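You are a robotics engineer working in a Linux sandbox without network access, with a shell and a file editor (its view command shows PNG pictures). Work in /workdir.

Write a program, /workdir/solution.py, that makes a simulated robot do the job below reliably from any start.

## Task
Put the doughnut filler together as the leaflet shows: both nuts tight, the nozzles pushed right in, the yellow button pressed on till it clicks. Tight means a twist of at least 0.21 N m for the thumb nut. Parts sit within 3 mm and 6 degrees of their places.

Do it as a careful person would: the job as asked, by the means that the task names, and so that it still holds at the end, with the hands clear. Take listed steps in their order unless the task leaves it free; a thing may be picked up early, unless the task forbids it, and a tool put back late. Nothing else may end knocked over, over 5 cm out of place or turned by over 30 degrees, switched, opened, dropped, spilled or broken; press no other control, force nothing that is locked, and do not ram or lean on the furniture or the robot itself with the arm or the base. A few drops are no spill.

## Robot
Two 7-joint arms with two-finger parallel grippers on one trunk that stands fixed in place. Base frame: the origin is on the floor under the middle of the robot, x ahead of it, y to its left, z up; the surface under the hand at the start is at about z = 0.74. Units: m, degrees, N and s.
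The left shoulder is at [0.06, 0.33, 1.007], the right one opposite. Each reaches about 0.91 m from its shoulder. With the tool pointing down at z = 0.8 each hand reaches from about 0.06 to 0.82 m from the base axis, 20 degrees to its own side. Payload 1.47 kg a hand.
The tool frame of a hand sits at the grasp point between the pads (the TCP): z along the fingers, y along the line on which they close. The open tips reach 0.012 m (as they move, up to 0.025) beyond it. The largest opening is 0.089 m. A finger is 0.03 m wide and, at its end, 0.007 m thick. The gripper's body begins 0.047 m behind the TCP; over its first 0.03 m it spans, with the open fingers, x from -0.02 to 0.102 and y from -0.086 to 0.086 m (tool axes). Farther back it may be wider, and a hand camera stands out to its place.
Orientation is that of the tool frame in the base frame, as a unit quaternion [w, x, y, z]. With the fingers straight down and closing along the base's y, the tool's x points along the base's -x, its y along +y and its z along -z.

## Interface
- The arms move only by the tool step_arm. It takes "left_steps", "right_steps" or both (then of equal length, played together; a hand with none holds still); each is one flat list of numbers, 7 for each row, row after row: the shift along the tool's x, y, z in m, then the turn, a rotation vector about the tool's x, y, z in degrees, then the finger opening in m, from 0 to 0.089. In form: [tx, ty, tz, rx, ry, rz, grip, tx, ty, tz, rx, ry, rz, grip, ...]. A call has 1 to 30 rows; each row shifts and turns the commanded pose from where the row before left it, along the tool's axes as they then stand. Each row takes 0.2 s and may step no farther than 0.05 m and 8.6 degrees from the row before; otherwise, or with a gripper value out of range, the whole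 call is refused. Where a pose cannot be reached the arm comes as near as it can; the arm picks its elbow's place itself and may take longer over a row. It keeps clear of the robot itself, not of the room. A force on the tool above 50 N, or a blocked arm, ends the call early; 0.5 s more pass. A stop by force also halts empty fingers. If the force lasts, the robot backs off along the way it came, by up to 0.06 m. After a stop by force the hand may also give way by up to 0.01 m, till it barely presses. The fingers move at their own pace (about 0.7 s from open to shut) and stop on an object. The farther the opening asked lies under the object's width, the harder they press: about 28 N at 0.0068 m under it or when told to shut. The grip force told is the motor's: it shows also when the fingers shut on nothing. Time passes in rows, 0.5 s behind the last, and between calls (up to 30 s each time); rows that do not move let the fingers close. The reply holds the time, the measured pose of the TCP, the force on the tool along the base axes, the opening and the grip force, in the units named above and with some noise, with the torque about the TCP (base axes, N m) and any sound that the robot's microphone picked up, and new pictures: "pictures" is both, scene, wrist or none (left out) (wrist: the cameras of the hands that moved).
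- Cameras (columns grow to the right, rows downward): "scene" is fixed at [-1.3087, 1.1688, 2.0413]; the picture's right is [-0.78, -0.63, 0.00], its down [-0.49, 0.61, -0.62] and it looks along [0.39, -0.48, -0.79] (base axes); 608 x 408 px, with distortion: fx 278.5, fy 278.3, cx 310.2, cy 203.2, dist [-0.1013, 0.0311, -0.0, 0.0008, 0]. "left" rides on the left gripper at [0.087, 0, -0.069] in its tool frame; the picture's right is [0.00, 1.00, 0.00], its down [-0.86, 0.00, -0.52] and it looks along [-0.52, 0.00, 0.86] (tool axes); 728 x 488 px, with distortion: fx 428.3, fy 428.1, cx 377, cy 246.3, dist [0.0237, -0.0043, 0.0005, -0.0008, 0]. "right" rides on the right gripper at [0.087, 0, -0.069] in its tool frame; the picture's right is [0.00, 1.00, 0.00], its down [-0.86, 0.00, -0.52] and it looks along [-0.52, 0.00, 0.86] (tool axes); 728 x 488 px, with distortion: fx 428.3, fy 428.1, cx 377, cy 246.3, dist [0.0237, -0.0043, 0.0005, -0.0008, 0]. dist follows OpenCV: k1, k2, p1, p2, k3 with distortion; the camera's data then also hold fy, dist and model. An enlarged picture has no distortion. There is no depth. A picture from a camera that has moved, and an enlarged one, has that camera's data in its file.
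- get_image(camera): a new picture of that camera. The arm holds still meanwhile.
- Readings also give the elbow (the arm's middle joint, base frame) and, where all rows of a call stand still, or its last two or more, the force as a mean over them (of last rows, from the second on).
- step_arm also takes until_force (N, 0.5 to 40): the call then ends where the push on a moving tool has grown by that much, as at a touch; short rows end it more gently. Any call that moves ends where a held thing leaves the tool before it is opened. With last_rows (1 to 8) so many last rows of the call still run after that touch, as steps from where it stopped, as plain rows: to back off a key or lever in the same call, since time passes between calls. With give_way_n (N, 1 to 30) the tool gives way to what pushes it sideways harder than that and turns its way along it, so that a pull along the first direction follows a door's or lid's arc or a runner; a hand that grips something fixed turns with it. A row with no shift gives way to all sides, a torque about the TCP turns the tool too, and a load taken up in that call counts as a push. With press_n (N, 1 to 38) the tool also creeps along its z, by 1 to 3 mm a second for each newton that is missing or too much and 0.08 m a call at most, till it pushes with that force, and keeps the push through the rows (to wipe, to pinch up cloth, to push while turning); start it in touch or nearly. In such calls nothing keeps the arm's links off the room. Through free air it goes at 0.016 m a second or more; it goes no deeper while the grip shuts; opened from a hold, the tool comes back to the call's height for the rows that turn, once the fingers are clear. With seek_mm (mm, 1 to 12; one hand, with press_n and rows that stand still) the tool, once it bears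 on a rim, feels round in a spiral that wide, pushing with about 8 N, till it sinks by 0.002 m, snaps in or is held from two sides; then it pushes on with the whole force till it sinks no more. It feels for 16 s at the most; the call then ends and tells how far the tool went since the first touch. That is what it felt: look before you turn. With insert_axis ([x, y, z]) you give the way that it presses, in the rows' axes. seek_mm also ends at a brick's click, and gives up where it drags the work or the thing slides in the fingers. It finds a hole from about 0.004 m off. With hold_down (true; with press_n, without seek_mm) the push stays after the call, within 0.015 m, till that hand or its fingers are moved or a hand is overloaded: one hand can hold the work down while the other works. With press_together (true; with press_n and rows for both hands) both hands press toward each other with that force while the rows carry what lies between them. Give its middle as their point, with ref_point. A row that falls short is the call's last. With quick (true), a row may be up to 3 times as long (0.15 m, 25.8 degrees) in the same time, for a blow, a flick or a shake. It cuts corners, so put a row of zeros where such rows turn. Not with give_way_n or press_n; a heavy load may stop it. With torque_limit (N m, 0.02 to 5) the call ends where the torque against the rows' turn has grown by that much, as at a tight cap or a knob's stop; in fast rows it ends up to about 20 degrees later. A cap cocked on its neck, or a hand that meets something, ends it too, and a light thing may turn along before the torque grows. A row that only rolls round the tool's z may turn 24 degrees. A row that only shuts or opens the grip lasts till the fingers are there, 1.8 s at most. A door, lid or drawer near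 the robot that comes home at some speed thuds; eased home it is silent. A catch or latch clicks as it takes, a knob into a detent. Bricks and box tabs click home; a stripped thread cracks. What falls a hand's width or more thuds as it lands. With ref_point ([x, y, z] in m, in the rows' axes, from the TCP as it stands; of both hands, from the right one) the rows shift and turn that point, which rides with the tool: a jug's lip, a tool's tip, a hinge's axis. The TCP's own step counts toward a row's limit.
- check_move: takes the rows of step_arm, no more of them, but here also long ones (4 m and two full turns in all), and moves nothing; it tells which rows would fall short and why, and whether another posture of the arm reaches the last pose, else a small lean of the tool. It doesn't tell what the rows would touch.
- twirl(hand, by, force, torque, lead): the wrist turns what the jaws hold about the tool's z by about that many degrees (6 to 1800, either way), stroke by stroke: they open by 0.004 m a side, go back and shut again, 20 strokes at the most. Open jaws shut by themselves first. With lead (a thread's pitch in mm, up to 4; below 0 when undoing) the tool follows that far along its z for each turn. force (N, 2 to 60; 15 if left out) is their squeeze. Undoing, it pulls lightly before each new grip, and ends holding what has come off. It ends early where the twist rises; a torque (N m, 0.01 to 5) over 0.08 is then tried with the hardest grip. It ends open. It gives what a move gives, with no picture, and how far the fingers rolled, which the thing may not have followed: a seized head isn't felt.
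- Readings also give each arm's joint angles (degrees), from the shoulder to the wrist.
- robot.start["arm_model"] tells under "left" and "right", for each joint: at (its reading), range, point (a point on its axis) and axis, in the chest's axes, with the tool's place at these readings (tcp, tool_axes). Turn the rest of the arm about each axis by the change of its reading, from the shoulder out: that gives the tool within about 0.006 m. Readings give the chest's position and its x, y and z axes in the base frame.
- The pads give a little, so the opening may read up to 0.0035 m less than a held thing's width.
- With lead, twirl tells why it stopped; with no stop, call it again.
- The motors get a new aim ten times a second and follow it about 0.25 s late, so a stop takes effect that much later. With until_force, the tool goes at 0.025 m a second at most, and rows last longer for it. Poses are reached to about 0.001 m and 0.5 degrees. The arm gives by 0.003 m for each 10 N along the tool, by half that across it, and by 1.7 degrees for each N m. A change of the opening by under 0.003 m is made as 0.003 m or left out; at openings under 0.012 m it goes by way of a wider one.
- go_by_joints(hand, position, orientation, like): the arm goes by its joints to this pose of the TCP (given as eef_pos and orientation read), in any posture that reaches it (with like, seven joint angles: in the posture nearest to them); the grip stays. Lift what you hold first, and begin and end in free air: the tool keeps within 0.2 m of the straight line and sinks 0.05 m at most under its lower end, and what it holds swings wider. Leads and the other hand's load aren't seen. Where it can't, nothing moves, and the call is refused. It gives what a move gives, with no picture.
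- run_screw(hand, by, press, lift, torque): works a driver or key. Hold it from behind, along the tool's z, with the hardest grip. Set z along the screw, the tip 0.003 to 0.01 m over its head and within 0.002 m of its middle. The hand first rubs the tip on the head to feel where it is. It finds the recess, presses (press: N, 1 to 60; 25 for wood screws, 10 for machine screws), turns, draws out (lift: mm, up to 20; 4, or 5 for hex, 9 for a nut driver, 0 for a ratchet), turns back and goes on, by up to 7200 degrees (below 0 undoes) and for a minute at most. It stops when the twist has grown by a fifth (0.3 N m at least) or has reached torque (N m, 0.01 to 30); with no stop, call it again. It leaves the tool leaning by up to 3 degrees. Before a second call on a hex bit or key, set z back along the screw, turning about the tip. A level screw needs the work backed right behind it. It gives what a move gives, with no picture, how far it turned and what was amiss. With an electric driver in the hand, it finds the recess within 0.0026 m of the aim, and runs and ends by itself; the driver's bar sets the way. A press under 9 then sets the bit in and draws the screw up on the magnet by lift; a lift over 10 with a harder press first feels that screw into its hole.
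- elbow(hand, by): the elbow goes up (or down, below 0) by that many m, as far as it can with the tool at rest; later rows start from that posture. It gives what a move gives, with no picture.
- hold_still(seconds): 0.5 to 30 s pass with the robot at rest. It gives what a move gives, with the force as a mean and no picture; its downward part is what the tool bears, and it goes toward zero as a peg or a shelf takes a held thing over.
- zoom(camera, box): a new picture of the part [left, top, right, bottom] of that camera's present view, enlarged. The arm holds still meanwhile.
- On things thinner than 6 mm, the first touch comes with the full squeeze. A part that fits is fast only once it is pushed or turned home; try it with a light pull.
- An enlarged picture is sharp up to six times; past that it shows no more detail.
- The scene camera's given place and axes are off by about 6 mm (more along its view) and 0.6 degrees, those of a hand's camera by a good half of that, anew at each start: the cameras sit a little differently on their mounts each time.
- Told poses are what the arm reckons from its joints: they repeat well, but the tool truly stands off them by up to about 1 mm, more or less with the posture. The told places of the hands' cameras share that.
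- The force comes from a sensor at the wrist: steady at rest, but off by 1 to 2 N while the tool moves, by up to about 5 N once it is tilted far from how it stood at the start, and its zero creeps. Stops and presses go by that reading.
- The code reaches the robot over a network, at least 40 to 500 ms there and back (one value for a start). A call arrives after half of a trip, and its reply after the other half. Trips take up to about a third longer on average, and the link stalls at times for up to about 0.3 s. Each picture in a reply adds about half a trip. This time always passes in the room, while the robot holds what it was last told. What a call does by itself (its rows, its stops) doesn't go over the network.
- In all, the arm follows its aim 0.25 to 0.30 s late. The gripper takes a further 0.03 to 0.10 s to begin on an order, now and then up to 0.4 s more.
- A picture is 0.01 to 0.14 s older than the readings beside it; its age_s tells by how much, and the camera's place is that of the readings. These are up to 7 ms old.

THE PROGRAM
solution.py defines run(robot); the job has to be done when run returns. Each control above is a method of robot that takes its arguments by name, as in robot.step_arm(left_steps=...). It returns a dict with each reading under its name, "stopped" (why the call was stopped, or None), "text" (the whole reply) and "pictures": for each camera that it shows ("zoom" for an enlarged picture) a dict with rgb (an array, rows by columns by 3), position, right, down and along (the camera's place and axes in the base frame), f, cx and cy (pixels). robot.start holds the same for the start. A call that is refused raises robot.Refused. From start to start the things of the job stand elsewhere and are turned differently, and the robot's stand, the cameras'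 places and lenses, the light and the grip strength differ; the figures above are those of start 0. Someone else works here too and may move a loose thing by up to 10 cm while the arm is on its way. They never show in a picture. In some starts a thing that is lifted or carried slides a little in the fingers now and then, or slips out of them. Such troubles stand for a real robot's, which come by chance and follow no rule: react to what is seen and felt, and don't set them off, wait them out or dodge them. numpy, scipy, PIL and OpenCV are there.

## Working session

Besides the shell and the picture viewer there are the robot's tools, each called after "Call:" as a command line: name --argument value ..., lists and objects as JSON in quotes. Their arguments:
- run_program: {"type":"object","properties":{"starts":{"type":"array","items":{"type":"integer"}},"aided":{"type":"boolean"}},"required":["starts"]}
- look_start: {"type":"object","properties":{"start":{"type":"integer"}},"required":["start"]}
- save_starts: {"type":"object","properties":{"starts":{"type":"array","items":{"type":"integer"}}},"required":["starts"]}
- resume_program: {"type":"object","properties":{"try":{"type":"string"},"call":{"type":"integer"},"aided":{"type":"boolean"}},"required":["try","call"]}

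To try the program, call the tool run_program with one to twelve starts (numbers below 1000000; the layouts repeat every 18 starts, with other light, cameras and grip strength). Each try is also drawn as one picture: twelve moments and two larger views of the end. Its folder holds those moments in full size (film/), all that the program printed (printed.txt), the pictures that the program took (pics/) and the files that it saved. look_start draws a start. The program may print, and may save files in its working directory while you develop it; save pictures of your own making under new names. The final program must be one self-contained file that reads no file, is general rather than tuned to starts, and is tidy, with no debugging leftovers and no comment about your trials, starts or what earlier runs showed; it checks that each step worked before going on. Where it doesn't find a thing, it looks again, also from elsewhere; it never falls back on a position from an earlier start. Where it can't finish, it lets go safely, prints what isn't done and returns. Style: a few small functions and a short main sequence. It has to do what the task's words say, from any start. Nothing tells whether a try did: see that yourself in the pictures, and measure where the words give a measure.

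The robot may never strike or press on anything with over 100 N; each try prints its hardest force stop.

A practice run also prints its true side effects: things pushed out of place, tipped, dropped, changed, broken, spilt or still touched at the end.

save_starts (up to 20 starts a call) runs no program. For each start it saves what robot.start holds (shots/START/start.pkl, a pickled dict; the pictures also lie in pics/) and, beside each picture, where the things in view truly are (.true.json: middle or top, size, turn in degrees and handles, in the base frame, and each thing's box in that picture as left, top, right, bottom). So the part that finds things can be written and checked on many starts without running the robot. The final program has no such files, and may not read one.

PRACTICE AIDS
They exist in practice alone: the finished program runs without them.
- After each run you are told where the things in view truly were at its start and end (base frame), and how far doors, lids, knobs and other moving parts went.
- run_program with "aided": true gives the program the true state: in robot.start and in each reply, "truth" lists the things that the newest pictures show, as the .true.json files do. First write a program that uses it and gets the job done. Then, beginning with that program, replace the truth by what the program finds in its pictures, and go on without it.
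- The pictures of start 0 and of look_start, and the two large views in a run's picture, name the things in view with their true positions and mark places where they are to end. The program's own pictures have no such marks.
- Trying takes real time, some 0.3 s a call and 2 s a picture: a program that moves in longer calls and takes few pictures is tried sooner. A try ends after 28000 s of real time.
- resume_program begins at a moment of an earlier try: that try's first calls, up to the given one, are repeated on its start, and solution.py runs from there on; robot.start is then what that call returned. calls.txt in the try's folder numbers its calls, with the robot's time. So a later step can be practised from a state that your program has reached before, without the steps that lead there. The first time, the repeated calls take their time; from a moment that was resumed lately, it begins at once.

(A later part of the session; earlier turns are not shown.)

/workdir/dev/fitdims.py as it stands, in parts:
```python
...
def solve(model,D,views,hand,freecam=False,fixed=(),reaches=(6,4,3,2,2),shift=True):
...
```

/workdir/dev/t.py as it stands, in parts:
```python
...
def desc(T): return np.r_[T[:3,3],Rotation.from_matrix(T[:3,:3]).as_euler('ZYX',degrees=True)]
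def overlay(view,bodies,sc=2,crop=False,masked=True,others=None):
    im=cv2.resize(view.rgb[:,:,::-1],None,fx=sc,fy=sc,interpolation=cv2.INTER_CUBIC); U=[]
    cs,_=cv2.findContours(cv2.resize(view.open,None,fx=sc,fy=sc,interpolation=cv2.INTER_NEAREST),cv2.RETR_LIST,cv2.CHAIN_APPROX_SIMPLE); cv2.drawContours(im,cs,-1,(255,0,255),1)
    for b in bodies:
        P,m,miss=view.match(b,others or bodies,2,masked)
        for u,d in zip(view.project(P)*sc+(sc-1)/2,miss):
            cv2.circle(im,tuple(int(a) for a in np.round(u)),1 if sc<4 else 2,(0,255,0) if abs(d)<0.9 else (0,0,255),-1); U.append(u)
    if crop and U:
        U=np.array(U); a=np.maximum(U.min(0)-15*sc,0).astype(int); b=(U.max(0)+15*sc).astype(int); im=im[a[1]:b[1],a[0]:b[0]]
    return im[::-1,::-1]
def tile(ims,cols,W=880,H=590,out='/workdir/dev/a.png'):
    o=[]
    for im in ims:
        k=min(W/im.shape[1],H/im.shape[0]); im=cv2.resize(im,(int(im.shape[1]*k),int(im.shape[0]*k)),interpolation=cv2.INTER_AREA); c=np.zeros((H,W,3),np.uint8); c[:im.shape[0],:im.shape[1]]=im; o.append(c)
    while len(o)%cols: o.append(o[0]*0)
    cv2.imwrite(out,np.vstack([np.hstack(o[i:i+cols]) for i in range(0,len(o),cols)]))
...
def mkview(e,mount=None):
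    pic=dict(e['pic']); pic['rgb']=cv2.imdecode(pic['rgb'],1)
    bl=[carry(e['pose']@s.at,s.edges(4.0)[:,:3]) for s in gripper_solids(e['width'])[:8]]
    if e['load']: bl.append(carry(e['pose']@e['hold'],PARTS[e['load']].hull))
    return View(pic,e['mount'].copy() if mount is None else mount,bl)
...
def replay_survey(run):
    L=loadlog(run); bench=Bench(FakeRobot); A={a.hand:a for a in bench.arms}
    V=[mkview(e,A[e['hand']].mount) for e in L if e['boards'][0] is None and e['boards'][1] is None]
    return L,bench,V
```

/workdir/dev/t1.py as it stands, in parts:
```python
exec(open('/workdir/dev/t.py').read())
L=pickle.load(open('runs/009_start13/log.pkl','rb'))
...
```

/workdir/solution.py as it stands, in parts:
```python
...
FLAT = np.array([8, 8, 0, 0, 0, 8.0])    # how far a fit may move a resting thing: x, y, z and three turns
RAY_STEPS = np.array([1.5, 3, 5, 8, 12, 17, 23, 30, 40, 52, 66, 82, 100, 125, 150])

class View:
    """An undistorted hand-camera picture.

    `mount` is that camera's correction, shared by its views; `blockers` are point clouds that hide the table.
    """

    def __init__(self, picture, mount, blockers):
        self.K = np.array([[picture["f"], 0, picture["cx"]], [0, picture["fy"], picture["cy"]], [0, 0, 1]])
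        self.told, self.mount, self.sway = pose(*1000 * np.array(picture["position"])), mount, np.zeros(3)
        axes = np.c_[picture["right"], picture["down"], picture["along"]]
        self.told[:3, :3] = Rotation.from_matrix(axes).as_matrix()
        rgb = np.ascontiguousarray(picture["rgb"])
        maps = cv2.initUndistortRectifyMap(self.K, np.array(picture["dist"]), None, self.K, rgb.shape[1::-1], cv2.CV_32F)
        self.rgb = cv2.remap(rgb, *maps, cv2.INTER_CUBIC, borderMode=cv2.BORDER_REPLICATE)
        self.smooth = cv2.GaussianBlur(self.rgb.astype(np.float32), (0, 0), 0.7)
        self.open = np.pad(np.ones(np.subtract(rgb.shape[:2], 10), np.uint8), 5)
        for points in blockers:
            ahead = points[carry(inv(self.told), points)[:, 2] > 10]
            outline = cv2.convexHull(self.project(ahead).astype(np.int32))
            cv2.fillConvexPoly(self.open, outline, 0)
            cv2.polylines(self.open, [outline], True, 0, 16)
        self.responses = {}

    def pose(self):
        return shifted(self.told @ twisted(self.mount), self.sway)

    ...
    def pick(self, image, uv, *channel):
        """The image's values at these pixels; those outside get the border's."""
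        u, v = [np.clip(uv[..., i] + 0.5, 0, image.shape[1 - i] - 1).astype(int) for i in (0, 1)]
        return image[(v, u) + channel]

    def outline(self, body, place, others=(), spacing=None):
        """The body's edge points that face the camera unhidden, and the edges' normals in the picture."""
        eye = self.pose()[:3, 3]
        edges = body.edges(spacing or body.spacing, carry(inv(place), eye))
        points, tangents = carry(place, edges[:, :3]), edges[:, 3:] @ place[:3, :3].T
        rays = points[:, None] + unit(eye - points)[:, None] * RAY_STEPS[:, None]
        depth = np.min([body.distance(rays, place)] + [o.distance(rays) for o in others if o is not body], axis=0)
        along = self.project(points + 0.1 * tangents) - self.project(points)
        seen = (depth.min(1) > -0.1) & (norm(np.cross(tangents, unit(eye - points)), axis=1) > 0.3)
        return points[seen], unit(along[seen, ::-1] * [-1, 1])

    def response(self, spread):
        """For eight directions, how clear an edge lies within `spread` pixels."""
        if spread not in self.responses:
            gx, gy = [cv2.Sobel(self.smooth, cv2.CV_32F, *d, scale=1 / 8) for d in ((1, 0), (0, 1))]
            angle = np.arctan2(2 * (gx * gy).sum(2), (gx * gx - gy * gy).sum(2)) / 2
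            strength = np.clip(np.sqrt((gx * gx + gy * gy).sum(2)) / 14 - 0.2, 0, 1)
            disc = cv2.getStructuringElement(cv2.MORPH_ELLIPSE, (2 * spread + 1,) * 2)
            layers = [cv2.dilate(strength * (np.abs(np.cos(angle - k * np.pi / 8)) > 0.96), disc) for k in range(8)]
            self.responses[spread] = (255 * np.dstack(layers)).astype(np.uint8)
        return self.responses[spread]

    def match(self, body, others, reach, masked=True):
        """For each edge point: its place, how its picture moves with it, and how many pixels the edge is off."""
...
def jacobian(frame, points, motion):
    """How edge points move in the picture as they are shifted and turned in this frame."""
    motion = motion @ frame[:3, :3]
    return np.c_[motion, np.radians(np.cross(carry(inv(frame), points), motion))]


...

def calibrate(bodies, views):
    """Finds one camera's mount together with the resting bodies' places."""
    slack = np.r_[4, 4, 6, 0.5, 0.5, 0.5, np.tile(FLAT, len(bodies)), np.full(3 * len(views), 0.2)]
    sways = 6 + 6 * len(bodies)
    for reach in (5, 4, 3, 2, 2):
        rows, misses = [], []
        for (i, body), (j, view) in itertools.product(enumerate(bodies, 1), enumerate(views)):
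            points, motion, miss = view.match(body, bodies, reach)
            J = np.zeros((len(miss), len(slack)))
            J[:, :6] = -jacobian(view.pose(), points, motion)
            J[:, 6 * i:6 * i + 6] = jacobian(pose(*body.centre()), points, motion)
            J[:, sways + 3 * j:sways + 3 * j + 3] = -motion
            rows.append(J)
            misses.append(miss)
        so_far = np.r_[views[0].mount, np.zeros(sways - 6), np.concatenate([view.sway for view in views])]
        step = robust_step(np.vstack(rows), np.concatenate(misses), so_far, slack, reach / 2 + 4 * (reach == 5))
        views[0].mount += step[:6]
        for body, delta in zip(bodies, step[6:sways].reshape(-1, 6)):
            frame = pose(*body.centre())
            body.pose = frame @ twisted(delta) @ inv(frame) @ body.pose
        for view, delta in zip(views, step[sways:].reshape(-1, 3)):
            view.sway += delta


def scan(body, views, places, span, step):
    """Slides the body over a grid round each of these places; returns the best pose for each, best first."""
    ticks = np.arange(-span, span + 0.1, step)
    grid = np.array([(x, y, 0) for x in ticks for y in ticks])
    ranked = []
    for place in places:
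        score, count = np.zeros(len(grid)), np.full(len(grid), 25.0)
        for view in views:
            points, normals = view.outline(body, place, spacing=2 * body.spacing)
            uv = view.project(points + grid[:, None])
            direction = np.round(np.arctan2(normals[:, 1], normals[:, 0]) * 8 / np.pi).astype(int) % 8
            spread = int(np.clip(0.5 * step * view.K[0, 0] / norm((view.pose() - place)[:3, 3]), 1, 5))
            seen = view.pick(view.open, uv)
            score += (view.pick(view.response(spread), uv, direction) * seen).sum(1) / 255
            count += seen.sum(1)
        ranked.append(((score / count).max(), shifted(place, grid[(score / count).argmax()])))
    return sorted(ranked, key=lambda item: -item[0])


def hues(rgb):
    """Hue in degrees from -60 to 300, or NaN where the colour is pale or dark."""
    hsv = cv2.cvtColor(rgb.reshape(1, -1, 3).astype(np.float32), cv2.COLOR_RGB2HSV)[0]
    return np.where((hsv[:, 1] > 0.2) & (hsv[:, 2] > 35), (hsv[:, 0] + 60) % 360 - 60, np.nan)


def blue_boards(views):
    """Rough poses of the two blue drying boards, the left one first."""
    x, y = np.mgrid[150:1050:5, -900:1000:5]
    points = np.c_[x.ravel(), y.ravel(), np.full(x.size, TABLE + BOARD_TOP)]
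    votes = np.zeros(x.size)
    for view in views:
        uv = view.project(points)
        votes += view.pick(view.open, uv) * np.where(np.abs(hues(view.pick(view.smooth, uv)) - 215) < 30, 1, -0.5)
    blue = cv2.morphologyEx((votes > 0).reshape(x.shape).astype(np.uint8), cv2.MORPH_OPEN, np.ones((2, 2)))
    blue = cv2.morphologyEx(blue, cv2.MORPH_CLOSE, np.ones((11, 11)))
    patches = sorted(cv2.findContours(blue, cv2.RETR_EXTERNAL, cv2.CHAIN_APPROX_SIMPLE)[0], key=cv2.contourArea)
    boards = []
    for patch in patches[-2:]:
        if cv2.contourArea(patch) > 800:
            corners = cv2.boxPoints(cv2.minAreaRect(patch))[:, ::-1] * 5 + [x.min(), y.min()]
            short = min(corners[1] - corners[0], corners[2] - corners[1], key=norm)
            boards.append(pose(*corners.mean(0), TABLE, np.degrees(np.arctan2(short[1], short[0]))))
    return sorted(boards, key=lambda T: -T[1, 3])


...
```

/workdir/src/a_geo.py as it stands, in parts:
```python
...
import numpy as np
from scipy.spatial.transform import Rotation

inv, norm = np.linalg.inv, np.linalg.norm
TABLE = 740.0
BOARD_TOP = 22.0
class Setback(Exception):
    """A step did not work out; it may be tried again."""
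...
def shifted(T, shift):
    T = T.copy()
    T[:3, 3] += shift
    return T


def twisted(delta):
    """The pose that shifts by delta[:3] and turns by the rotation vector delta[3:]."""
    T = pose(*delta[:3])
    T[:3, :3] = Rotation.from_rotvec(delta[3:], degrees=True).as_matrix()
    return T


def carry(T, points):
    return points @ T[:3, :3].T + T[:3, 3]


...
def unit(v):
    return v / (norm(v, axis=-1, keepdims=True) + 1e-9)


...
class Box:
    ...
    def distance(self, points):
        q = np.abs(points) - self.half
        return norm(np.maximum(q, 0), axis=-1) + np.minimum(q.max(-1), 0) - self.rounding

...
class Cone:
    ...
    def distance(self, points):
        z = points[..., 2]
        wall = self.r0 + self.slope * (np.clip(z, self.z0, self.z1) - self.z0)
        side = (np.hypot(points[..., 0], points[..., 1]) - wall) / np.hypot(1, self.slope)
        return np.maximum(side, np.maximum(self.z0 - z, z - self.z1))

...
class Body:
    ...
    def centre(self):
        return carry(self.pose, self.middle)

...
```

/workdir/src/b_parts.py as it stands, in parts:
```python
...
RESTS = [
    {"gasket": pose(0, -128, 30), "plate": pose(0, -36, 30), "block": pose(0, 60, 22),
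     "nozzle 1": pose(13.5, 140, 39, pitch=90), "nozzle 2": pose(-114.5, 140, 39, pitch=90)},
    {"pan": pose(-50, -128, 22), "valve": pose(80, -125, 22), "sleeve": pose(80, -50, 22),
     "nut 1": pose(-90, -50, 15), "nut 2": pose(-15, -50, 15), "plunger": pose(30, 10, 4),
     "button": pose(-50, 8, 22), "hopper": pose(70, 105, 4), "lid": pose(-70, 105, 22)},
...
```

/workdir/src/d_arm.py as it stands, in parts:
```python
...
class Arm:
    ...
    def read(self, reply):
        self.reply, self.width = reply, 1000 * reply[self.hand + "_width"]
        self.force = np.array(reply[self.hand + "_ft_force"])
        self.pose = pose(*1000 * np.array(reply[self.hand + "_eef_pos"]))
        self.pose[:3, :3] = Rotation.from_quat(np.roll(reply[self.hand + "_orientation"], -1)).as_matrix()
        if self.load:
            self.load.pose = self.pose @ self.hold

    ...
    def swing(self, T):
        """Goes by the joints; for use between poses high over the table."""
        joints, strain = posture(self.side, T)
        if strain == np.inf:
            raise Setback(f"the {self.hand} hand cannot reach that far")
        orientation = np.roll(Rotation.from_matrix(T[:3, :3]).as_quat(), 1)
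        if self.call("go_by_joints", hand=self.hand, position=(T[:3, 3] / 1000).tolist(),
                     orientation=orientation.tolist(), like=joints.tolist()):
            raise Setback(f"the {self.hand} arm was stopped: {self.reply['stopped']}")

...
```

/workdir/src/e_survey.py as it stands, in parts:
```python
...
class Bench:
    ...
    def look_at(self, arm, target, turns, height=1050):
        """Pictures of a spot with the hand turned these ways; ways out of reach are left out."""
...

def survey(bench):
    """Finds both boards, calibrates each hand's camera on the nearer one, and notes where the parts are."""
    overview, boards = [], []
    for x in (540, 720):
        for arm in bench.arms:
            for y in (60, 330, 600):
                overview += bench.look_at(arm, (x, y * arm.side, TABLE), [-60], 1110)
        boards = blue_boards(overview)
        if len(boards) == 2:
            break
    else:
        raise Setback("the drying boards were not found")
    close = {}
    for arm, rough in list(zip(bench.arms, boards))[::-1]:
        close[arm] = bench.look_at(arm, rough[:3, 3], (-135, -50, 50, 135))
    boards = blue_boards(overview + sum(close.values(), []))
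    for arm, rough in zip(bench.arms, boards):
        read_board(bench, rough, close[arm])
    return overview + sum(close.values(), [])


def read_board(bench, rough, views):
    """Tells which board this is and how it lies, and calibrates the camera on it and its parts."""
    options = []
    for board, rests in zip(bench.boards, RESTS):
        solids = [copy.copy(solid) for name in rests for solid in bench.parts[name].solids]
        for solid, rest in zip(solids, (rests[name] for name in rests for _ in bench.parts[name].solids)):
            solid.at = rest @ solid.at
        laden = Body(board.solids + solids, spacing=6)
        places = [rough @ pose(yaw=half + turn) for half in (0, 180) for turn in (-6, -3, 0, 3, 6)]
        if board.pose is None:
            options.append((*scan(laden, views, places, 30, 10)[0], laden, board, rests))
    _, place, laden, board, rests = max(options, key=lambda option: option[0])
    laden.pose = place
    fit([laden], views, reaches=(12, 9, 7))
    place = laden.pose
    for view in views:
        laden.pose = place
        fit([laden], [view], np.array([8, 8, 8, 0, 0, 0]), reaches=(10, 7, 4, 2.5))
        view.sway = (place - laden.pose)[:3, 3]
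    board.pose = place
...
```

View /workdir/dev/a.png

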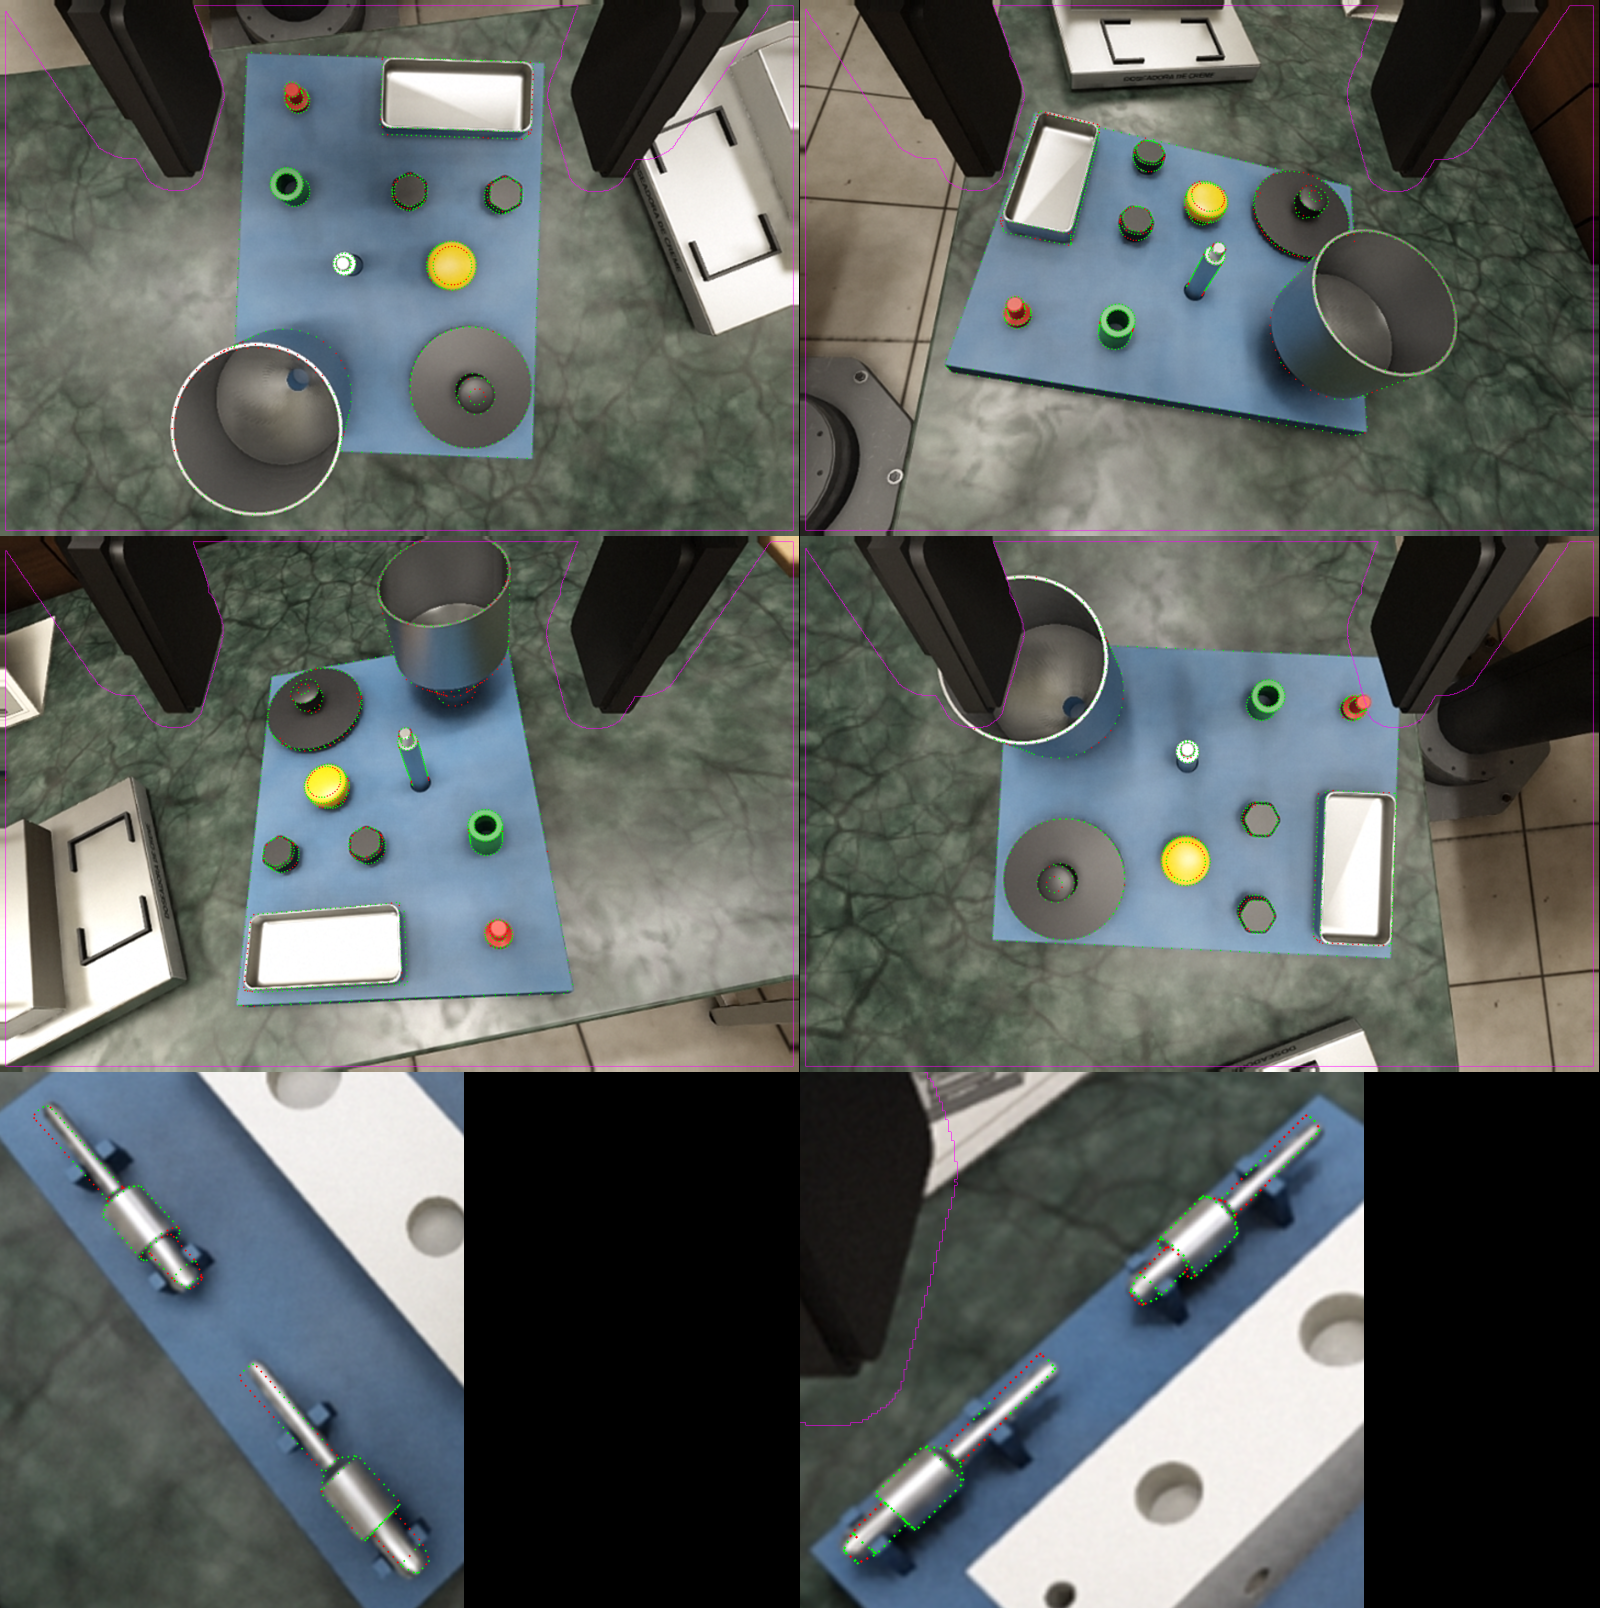

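```bash
cd /workdir; cat > src/c_vision.py <<'EOF'


# ---------------------------------------------------------------- seeing

FLAT = np.array([4, 4, 0, 0, 0, 3.0])    # how far a fit may move a resting thing: x, y, z and three turns
RAY_STEPS = np.array([1.5, 3, 5, 8, 12, 17, 23, 30, 40, 52, 66, 82, 100, 125, 150])
OFFSETS = np.arange(-16, 16.1, 0.25)     # pixels across an edge


class View:
    """An undistorted hand-camera picture.

    `mount` is that camera's correction, shared by its views; `blockers` are point clouds that hide the table.
    """

    def __init__(self, picture, mount, blockers):
        self.K = np.array([[picture["f"], 0, picture["cx"]], [0, picture["fy"], picture["cy"]], [0, 0, 1]])
        self.told, self.mount, self.sway = pose(*1000 * np.array(picture["position"])), mount, np.zeros(3)
        axes = np.c_[picture["right"], picture["down"], picture["along"]]
        self.told[:3, :3] = Rotation.from_matrix(axes).as_matrix()
        rgb = np.ascontiguousarray(picture["rgb"])
        maps = cv2.initUndistortRectifyMap(self.K, np.array(picture["dist"]), None, self.K, rgb.shape[1::-1], cv2.CV_32F)
        self.rgb = cv2.remap(rgb, *maps, cv2.INTER_CUBIC, borderMode=cv2.BORDER_REPLICATE)
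        self.smooth = cv2.GaussianBlur(self.rgb.astype(np.float32), (0, 0), 0.6)
        self.slopes = [cv2.Sobel(self.smooth, cv2.CV_32F, *d, scale=1 / 8) for d in ((1, 0), (0, 1))]
        self.inside = np.pad(np.ones(np.subtract(rgb.shape[:2], 10), np.uint8), 5)
        self.open, self.responses = self.inside.copy(), {}
        for points in blockers:
            ahead = points[carry(inv(self.told), points)[:, 2] > 10]
            outline = cv2.convexHull(self.project(ahead).astype(np.int32))
            cv2.fillConvexPoly(self.open, outline, 0)
            cv2.polylines(self.open, [outline], True, 0, 16)

    def pose(self):
        return shifted(self.told @ twisted(self.mount), self.sway)

    def project(self, points):
        q = carry(inv(self.pose()), points) @ self.K.T
        return q[..., :2] / np.maximum(q[..., 2:], 1)

    def pick(self, image, uv, *channel):
        """The image's values at these pixels; those outside get the border's."""
        u, v = [np.clip(uv[..., i] + 0.5, 0, image.shape[1 - i] - 1).astype(int) for i in (0, 1)]
        return image[(v, u) + channel]

    def outline(self, body, place, others=(), sparse=1):
        """The body's edge points that face the camera unhidden, and the edges' normals in the picture."""
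        eye = self.pose()[:3, 3]
        edges = body.edges(sparse * body.spacing, carry(inv(place), eye))
        points, tangents = carry(place, edges[:, :3]), edges[:, 3:] @ place[:3, :3].T
        rays = points[:, None] + unit(eye - points)[:, None] * RAY_STEPS[:, None]
        depth = np.min([body.distance(rays, place)] + [o.distance(rays) for o in others if o is not body], axis=0)
        along = self.project(points + 0.1 * tangents) - self.project(points)
        seen = (depth.min(1) > -0.1) & (norm(np.cross(tangents, unit(eye - points)), axis=1) > 0.3)
        return points[seen], unit(along[seen, ::-1] * [-1, 1])

    def response(self, spread):
        """For eight directions, how clear an edge lies within `spread` pixels."""
        if spread not in self.responses:
            gx, gy = self.slopes
            angle = np.arctan2(2 * (gx * gy).sum(2), (gx * gx - gy * gy).sum(2)) / 2
            strength = np.clip(np.sqrt((gx * gx + gy * gy).sum(2)) / 14 - 0.2, 0, 1)
            disc = cv2.getStructuringElement(cv2.MORPH_ELLIPSE, (2 * spread + 1,) * 2)
            layers = [cv2.dilate(strength * (np.abs(np.cos(angle - k * np.pi / 8)) > 0.96), disc) for k in range(8)]
            self.responses[spread] = (255 * np.dstack(layers)).astype(np.uint8)
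        return self.responses[spread]

    def probe(self, body, others, held=False):
        """For each edge point in sight: its place, how its picture moves with it, and the edges at OFFSETS."""
        points, normals = self.outline(body, body.pose, others)
        seen = self.pick(self.inside if held else self.open, self.project(points)) > 0
        points, normals = points[seen], normals[seen]
        if not len(points):
            return points, points, np.zeros((0, len(OFFSETS)))
        uv, tangents = self.project(points), normals[:, ::-1] * [-1, 1]
        probes = uv[:, None] + normals[:, None] * OFFSETS[:, None]
        slope = np.stack([sum(cv2.remap(g, (probes + k * tangents[:, None]).astype(np.float32), None, cv2.INTER_CUBIC)
                              for k in (-1.5, 0, 1.5)) / 3 for g in self.slopes], -1)
        across, along = [norm(np.einsum("nscd,nd->nsc", slope, d), axis=2) for d in (normals, tangents)]
        strength = np.maximum(across - 1.5 * along, 0) * (across >= maximum_filter1d(across, 5))
        strength[:, [0, -1]] = 0
        motion = np.stack([((self.project(points + 0.1 * e) - uv) * normals).sum(1) for e in np.eye(3)], 1) / 0.1
        return points, motion, strength ** 2 / (strength ** 2 + 25)


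def jacobian(frame, points, motion):
    """How edge points move in the picture as they are shifted and turned in this frame."""
    motion = motion @ frame[:3, :3]
    return np.c_[motion, np.radians(np.cross(carry(inv(frame), points), motion))]


def move(body, frame, delta):
    body.pose = frame @ twisted(delta) @ inv(frame) @ body.pose


def best_guess(J, edges, slack):
    """Tries many parameters within about `slack` of zero for those that put most points on edges."""
    random, best = np.random.default_rng(0), np.zeros((1, len(slack)))
    for pixels, blur in ((7, 1.8), (2, 1.2), (0.7, 0.8)):
        spread = np.linalg.cholesky(inv(J.T @ J / len(J) / pixels ** 2 * len(slack) / 2 + np.diag(slack ** -2.0)))
        tries = best[:, None] + random.normal(size=(len(best), 3000 // len(best), len(slack))) @ spread.T
        tries = np.vstack([best, *tries])
        gaps = np.arange(-12, 13) / 4
        worth = np.max([np.roll(edges, int(4 * g), 1) * np.exp(-0.5 * (g / blur) ** 2) for g in gaps], axis=0)
        worth[:, [0, -1]] = 0
        at = np.clip((tries @ J.T - OFFSETS[0]) * 4 + 0.5, 0, len(OFFSETS) - 1).astype(int)
        score = worth[np.arange(len(J)), at].mean(1) - 0.004 * ((tries / slack) ** 2).sum(1)
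        best = tries[np.argsort(-score)[:12]]
    return best[0]


def refine(J, edges, step, so_far, slack, reaches=(1.2, 1.0, 0.8, 0.7, 0.7)):
    """Least squares on the nearest edges; returns the step and how well each point then lies on an edge."""
    for reach in reaches:
        worth = edges * np.exp(-0.5 * ((OFFSETS - (J @ step)[:, None]) / reach) ** 2)
        weighted = J.T * worth.max(1)
        step = np.linalg.solve(weighted @ J + np.diag(slack ** -2.0),
                               weighted @ OFFSETS[worth.argmax(1)] - so_far / slack ** 2)
    return step, worth.max(1)


def fit(bodies, views, slack=FLAT, others=(), frame=None, held=False):
    """Moves the bodies as one onto the pictures' edges; returns how well they fit, from 0 to 1."""
    frame = pose(*bodies[0].centre()) if frame is None else frame
    slack, total = np.maximum(slack, 1e-3), np.zeros(6)
    for first in (True, False):
        found = [view.probe(body, [*bodies, *others], held) for view in views for body in bodies]
        points, motion, edges = map(np.concatenate, zip(*found))
        if len(points) < 8:
            return 0.0
        J, some = jacobian(frame, points, motion), slice(None, None, 1 + len(points) // 500)
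        step = best_guess(J[some], edges[some], slack) if first else np.zeros(6)
        step, worth = refine(J, edges, step, total, slack)
        total += step
        for body in bodies:
            move(body, frame, step)
    return worth.sum() / (len(worth) + 5)


def calibrate(bodies, views):
    """Finds one camera's mount together with the resting bodies' places and the arm's small errors."""
    for view in views:
        places = [body.pose for body in bodies]
        fit(bodies, [view], np.array([5, 5, 5, 0.15, 0.15, 0.3]), frame=view.pose())
        seen = view.pose()
        view.guess = (inv(seen) @ places[0] @ inv(bodies[0].pose) @ seen)
        for body, place in zip(bodies, places):
            body.pose = place


def scan(body, views, places, span, step):
    """Slides the body over a grid round each of these places; returns the best pose for each, best first."""
    ticks = np.arange(-span, span + 0.1, step)
    grid = np.array([(x, y, 0) for x in ticks for y in ticks])
    ranked = []
    for place in places:
        score, count = np.zeros(len(grid)), np.full(len(grid), 25.0)
        for view in views:
            points, normals = view.outline(body, place, sparse=2)
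            uv = view.project(points + grid[:, None])
            direction = np.round(np.arctan2(normals[:, 1], normals[:, 0]) * 8 / np.pi).astype(int) % 8
            spread = int(np.clip(0.5 * step * view.K[0, 0] / norm((view.pose() - place)[:3, 3]), 1, 5))
            seen = view.pick(view.open, uv)
            score += (view.pick(view.response(spread), uv, direction) * seen).sum(1) / 255
            count += seen.sum(1)
        ranked.append(((score / count).max(), shifted(place, grid[(score / count).argmax()])))
    return sorted(ranked, key=lambda item: -item[0])


def hues(rgb):
    """Hue in degrees from -60 to 300, or NaN where the colour is pale or dark."""
    hsv = cv2.cvtColor(rgb.reshape(1, -1, 3).astype(np.float32), cv2.COLOR_RGB2HSV)[0]
    return np.where((hsv[:, 1] > 0.2) & (hsv[:, 2] > 35), (hsv[:, 0] + 60) % 360 - 60, np.nan)


def blue_boards(views):
    """Rough poses of the two blue drying boards, the left one first."""
    x, y = np.mgrid[150:1050:5, -900:1000:5]
    points = np.c_[x.ravel(), y.ravel(), np.full(x.size, TABLE + BOARD_TOP)]
    votes = np.zeros(x.size)
    for view in views:
        uv = view.project(points)
        votes += view.pick(view.open, uv) * np.where(np.abs(hues(view.pick(view.smooth, uv)) - 215) < 30, 1, -0.5)
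    blue = cv2.morphologyEx((votes > 0).reshape(x.shape).astype(np.uint8), cv2.MORPH_OPEN, np.ones((2, 2)))
    blue = cv2.morphologyEx(blue, cv2.MORPH_CLOSE, np.ones((11, 11)))
    patches = sorted(cv2.findContours(blue, cv2.RETR_EXTERNAL, cv2.CHAIN_APPROX_SIMPLE)[0], key=cv2.contourArea)
    boards = []
    for patch in patches[-2:]:
        if cv2.contourArea(patch) > 800:
            corners = cv2.boxPoints(cv2.minAreaRect(patch))[:, ::-1] * 5 + [x.min(), y.min()]
            short = min(corners[1] - corners[0], corners[2] - corners[1], key=norm)
            boards.append(pose(*corners.mean(0), TABLE, np.degrees(np.arctan2(short[1], short[0]))))
    return sorted(boards, key=lambda T: -T[1, 3])
EOF
python3 - <<'EOF'
s=open('/workdir/src/c_vision.py').read()
a=s.index('def calibrate('); b=s.index('def scan(')
s=s[:a]+'''def calibrate(bodies, views):
    """Finds one camera's mount, and the resting bodies' places, from where each view alone puts each body."""
    slack = np.r_[3, 3, 5, 0.3, 0.3, 0.3, np.tile(2 * FLAT, len(bodies)), np.tile(ARM_ERROR, len(views))] + 1e-3
    rows, misses = [], []
    for (i, body), (j, view) in itertools.product(enumerate(bodies, 1), enumerate(views, 1 + len(bodies))):
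        points, motion, edges = view.probe(body, bodies)
        if len(points) < 100:
            continue
        own, free = jacobian(pose(*body.centre()), points, motion), np.array([6, 6, 6, 0.3, 0.3, 1.0])
        step, worth = refine(own, edges, best_guess(own, edges, free), 0, free)
        if worth.mean() > 0.35:
            J = np.zeros((len(points), len(slack)))
            J[:, :6] = J[:, 6 * j:6 * j + 6] = -jacobian(view.pose(), points, motion)
            J[:, 6 * i:6 * i + 6] = own
            rows.append(J * np.sqrt(worth)[:, None])
            misses.append(own @ step * np.sqrt(worth))
    if len(rows) < 3:
        raise Setback("a hand camera could not be calibrated")
    J, so_far = np.vstack(rows), np.r_[views[0].mount, np.zeros(len(slack) - 6)]
    step = np.linalg.solve(J.T @ J + np.diag(slack ** -2.0), J.T @ np.concatenate(misses) - so_far / slack ** 2)
    views[0].mount += step[:6]
    for body, delta in zip(bodies, step[6:].reshape(-1, 6)):
        move(body, pose(*body.centre()), delta)
    return step[6+6*len(bodies):].reshape(-1,6), len(rows)


'''+s[b:]
s=s.replace('''        self.told, self.mount, self.sway = pose(*1000 * np.array(picture["position"])), mount, np.zeros(3)''','''        self.told, self.mount = pose(*1000 * np.array(picture["position"])), mount''')
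s=s.replace("return shifted(self.told @ twisted(self.mount), self.sway)","return self.told @ twisted(self.mount)")
s=s.replace("RAY_STEPS =","ARM_ERROR = np.array([0.4, 0.4, 0.4, 0.04, 0.04, 0.04])\nRAY_STEPS =",1)
open('/workdir/src/c_vision.py','w').write(s)
s=open('/workdir/src/a_geo.py').read()
s=s.replace("from scipy.spatial","from scipy.ndimage import maximum_filter1d\nfrom scipy.spatial"); open('/workdir/src/a_geo.py','w').write(s)
s=open('/workdir/src/e_survey.py').read()
a=s.index('def survey(')
s=s[:a]+'''def survey(bench):
    """Finds the boards and the base, calibrates the hand cameras on them, and notes the parts' rests."""
    views, boards = {arm: [] for arm in bench.arms}, []
    for x in (540, 720):
        for arm, y in itertools.product(bench.arms, (60, 330, 600)):
            views[arm] += bench.look_at(arm, (x, y * arm.side, TABLE), [-60], 1110)
        boards = blue_boards(sum(views.values(), []))
        if len(boards) == 2:
            break
    else:
        raise Setback("the drying boards were not found")
    for arm, board in list(zip(bench.arms, boards))[::-1]:
        views[arm] += bench.look_at(arm, board[:3, 3], (-135, -50, 50, 135))
    read_survey(bench, views)


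def laden_board(bench, board, rests):
    """A board with its parts on their rests, as one body."""
    solids = list(board.solids)
    for name, rest in rests.items():
        for solid in map(copy.copy, bench.parts[name].solids):
            solid.at = rest @ solid.at
            solids.append(solid)
    return Body(solids, spacing=6)


def read_survey(bench, views):
    laden = [laden_board(bench, *pair) for pair in zip(bench.boards, RESTS)]
    roughs = blue_boards(sum(views.values(), []))
    for arm, rough in zip(bench.arms, roughs):
        places = [rough @ pose(yaw=half + turn) for half in (0, 180) for turn in (-6, -3, 0, 3, 6)]
        options = [(*scan(body, views[arm][-4:], places, 30, 10)[0], body) for body in laden if body.pose is None]
        _, place, body = max(options, key=lambda option: option[0])
        body.pose = scan(body, views[arm][-4:], [place @ pose(yaw=turn) for turn in range(-2, 3)], 9, 3)[0][1]
        calibrate([body], views[arm])
    base, middle = bench.parts["base"], pose(*(laden[0].pose + laden[1].pose)[:3, 3] / 2)
    best = clearest(sum(views.values(), []), middle[:3, 3], 3)
    base.pose = scan(base, best, [middle @ pose(yaw=yaw) for yaw in range(0, 360, 5)], 160, 8)[0][1]
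    print(fit([base], best))
    for arm in bench.arms:
        print(calibrate([*laden, base], views[arm]))
    for board, body, rests in zip(bench.boards, laden, RESTS):
        board.pose = body.pose
        for name, rest in rests.items():
            bench.parts[name].pose = body.pose @ rest


def clearest(views, point, count):
    """The views that show most of the table round a point."""
    around = point + np.array([(x, y, 20) for x in range(-120, 121, 30) for y in range(-120, 121, 30)])
    return sorted(views, key=lambda view: -view.pick(view.open, view.project(around)).mean())[:count]
'''
open('/workdir/src/e_survey.py','w').write(s)
s=open('/workdir/dev/t.py').read()
s=s.replace('''        P,m,miss=view.match(b,others or bodies,2,masked)''','''        P,m,E=view.probe(b,others or bodies,not masked); miss=np.where(E[:,np.abs(OFFSETS)<0.9].max(1,initial=0)>0.3,0,9)''')
s=s.replace('''    V=[mkview(e,A[e['hand']].mount) for e in L if e['boards'][0] is None and e['boards'][1] is None]
''','''    V={a:[mkview(e,a.mount) for e in L if e['boards'][0] is None and e['hand']==a.hand] for a in bench.arms}
    read_survey(bench,V)
''')
open('/workdir/dev/t.py','w').write(s)
EOF
cat > dev/t2.py <<'EOF'
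exec(open('/workdir/dev/t.py').read())
ims=[]
for s in (4,8,1,11):
    t=time.time(); L,bench,V=replay_survey(f'010_start{s}'); print('start',s,time.time()-t,[a.mount for a in bench.arms])
    for n in ('base','block','gasket','pan','lid'): print(n,desc(bench.parts[n].pose))
    allv=sum(V.values(),[]); b=bench.parts['base']
    ims+=[overlay(v,[b],4,True) for v in clearest(allv,b.pose[:3,3],2)]
tile(ims,3,600,520)
EOF
python3 dev/t2.py
```

```text
0.4675809400435966
(array([[-0.14,  0.75,  0.88, -0.05, -0.03,  0.03],
       [-1.52,  1.76, -0.99,  0.14,  0.06, -0.02],
       [ 1.19, -0.66, -0.64, -0.03, -0.08,  0.  ],
       [ 0.19, -0.87, -0.15,  0.06,  0.01, -0.02],
       [ 0.34, -0.35,  0.42, -0.04,  0.1 ,  0.01],
       [ 0.21,  0.04,  0.36, -0.05,  0.02,  0.02],
       [-0.23, -0.61,  0.12, -0.02, -0.08, -0.01]]), 13)
(array([[ 0.51,  0.16, -0.39, -0.03,  0.04, -0.  ],
       [ 0.  ,  0.  ,  0.  ,  0.  ,  0.  ,  0.  ],
       [ 0.  ,  0.  ,  0.  ,  0.  ,  0.  ,  0.  ],
       [ 0.31, -0.43,  0.18, -0.11, -0.02,  0.15],
       [-0.35,  0.43,  0.31,  0.09,  0.09,  0.01],
       [-0.33, -0.06, -0.14,  0.06, -0.03, -0.09],
       [-0.1 , -0.09,  0.04, -0.01, -0.08, -0.06]]), 8)
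start 4 21.735275268554688 [array([ 2.4 ,  3.25,  1.17,  0.37, -0.15, -0.03]), array([2.85, 0.75, 0.24, 0.15, 0.18, 0.11])]
base [606.28 438.71 740.    14.54   0.     0.  ]
block [719.18 712.64 762.   -94.12  -0.     0.  ]
gasket [531.67 726.16 770.   -94.12  -0.     0.  ]
pan [515.33 199.18 762.   -98.81   0.     0.  ]
lid [748.64 183.26 762.   -98.81   0.     0.  ]
0.47142719652447074
(array([[-0.31,  1.02, -2.26, -0.01,  0.01,  0.08],
       [-0.01, -0.01,  0.43,  0.06,  0.06,  0.18],
       [-0.05, -0.43,  0.07,  0.05,  0.  ,  0.  ],
       [-0.13, -0.03,  0.32,  0.08,  0.04, -0.  ],
       [ 0.34, -0.2 ,  0.45, -0.03,  0.03, -0.11],
       [ 0.07,  0.3 ,  0.35, -0.07, -0.01, -0.05],
       [ 0.1 , -0.66,  0.62, -0.07, -0.11, -0.11]]), 13)
(array([[ 0.06, -0.28,  0.88, -0.01,  0.04, -0.14],
       [ 0.27,  0.03, -0.52, -0.06,  0.02, -0.01],
       [ 0.  ,  0.  ,  0.  ,  0.  ,  0.  ,  0.  ],
       [-0.22, -0.28,  0.02,  0.02, -0.02,  0.01],
       [-0.17, -0.22,  0.01, -0.03,  0.02,  0.03],
       [ 0.51,  0.15,  0.27, -0.01, -0.04,  0.17],
       [-0.43,  0.55, -0.65,  0.11, -0.02, -0.06]]), 9)
start 8 22.18682622909546 [array([ 0.54, -0.07, -1.45,  0.36,  0.19,  0.02]), array([ 1.1 , -3.38,  1.18,  0.4 ,  0.03,  0.08])]
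base [644.37  91.12 740.   -47.66  -0.    -0.  ]
block [751.25 368.52 762.   -89.72  -0.    -0.  ]
gasket [563.25 367.6  770.   -89.72  -0.    -0.  ]
pan [ 563.73 -162.9   762.    -90.11   -0.     -0.  ]
lid [ 796.76 -143.33  762.    -90.11   -0.     -0.  ]
0.48441368200474116
(array([[ 0.04,  0.11,  0.02,  0.01,  0.05,  0.03],
       [-0.34,  0.04,  0.62,  0.04,  0.05,  0.03],
       [ 0.  ,  0.  ,  0.  ,  0.  ,  0.  ,  0.  ],
       [ 0.79,  0.24,  0.06,  0.11, -0.14, -0.1 ],
       [-0.32, -0.69, -0.54, -0.2 ,  0.09, -0.12],
       [ 0.33,  0.22, -0.21, -0.01, -0.06,  0.16],
       [-0.53,  0.06,  0.07,  0.04, -0.  ,  0.01]]), 9)
(array([[-0.35,  1.96,  0.81, -0.04,  0.03,  0.07],
       [ 0.09, -0.45, -1.41, -0.06,  0.  ,  0.06],
       [-0.39, -0.48, -0.07,  0.02,  0.1 ,  0.03],
       [-0.17, -0.76,  0.32,  0.01,  0.05, -0.01],
       [ 0.22, -0.06,  0.11,  0.08, -0.09, -0.06],
       [-0.13, -0.04, -0.05,  0.01, -0.02, -0.06],
       [ 0.58, -0.21,  0.32, -0.01, -0.07, -0.03]]), 13)
start 1 20.24399709701538 [array([-0.75, -1.52,  4.66, -0.39,  0.02,  0.25]), array([-8.51, -1.67,  4.64,  0.19,  0.06,  0.22])]
base [ 374.52 -288.13  740.    179.7     0.      0.  ]
block [496.76  -7.11 762.   -85.15   0.    -0.  ]
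gasket [309.43 -23.01 770.   -85.15   0.    -0.  ]
pan [ 327.69 -502.16  762.   -102.04   -0.      0.  ]
lid [ 559.74 -531.18  762.   -102.04   -0.      0.  ]
0.4766934254321389
(array([[ 0.08, -0.41, -0.15, -0.02,  0.03, -0.03],
       [-0.01,  0.2 ,  0.16, -0.  ,  0.03,  0.02],
       [-0.39,  0.26, -0.07, -0.01, -0.01, -0.01],
       [-0.11,  0.09, -0.02,  0.02,  0.02,  0.  ],
       [ 0.16,  0.02,  0.23,  0.03,  0.01,  0.01],
       [ 0.34, -0.03, -0.4 ,  0.02, -0.07,  0.  ],
       [-0.07, -0.12,  0.23, -0.04, -0.01,  0.01]]), 13)
(array([[ 0.18,  0.35, -0.29, -0.03, -0.05,  0.09],
       [ 0.1 ,  0.03,  0.29,  0.03,  0.02, -0.01],
       [-0.21, -0.18, -0.26, -0.  ,  0.01, -0.01],
       [-0.04, -0.33,  0.2 , -0.07,  0.07, -0.02],
       [-0.03,  0.07,  0.26,  0.11,  0.06, -0.02],
       [-0.03,  0.11, -0.25,  0.01, -0.08, -0.  ],
       [ 0.01, -0.02,  0.07, -0.06, -0.03, -0.03]]), 14)
start 11 21.765281677246094 [array([ 0.42,  0.52, -2.7 , -0.03, -0.21, -0.01]), array([-0.44,  1.48,  2.61, -0.35, -0.1 ,  0.16])]
base [399.16   3.69 740.     2.95   0.     0.  ]
block [538.2  262.78 762.   -83.67  -0.     0.  ]
gasket [351.35 242.07 770.   -83.67  -0.     0.  ]
pan [ 322.73 -237.39  762.    -97.28    0.      0.  ]
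lid [ 556.38 -247.06  762.    -97.28    0.      0.  ]
```

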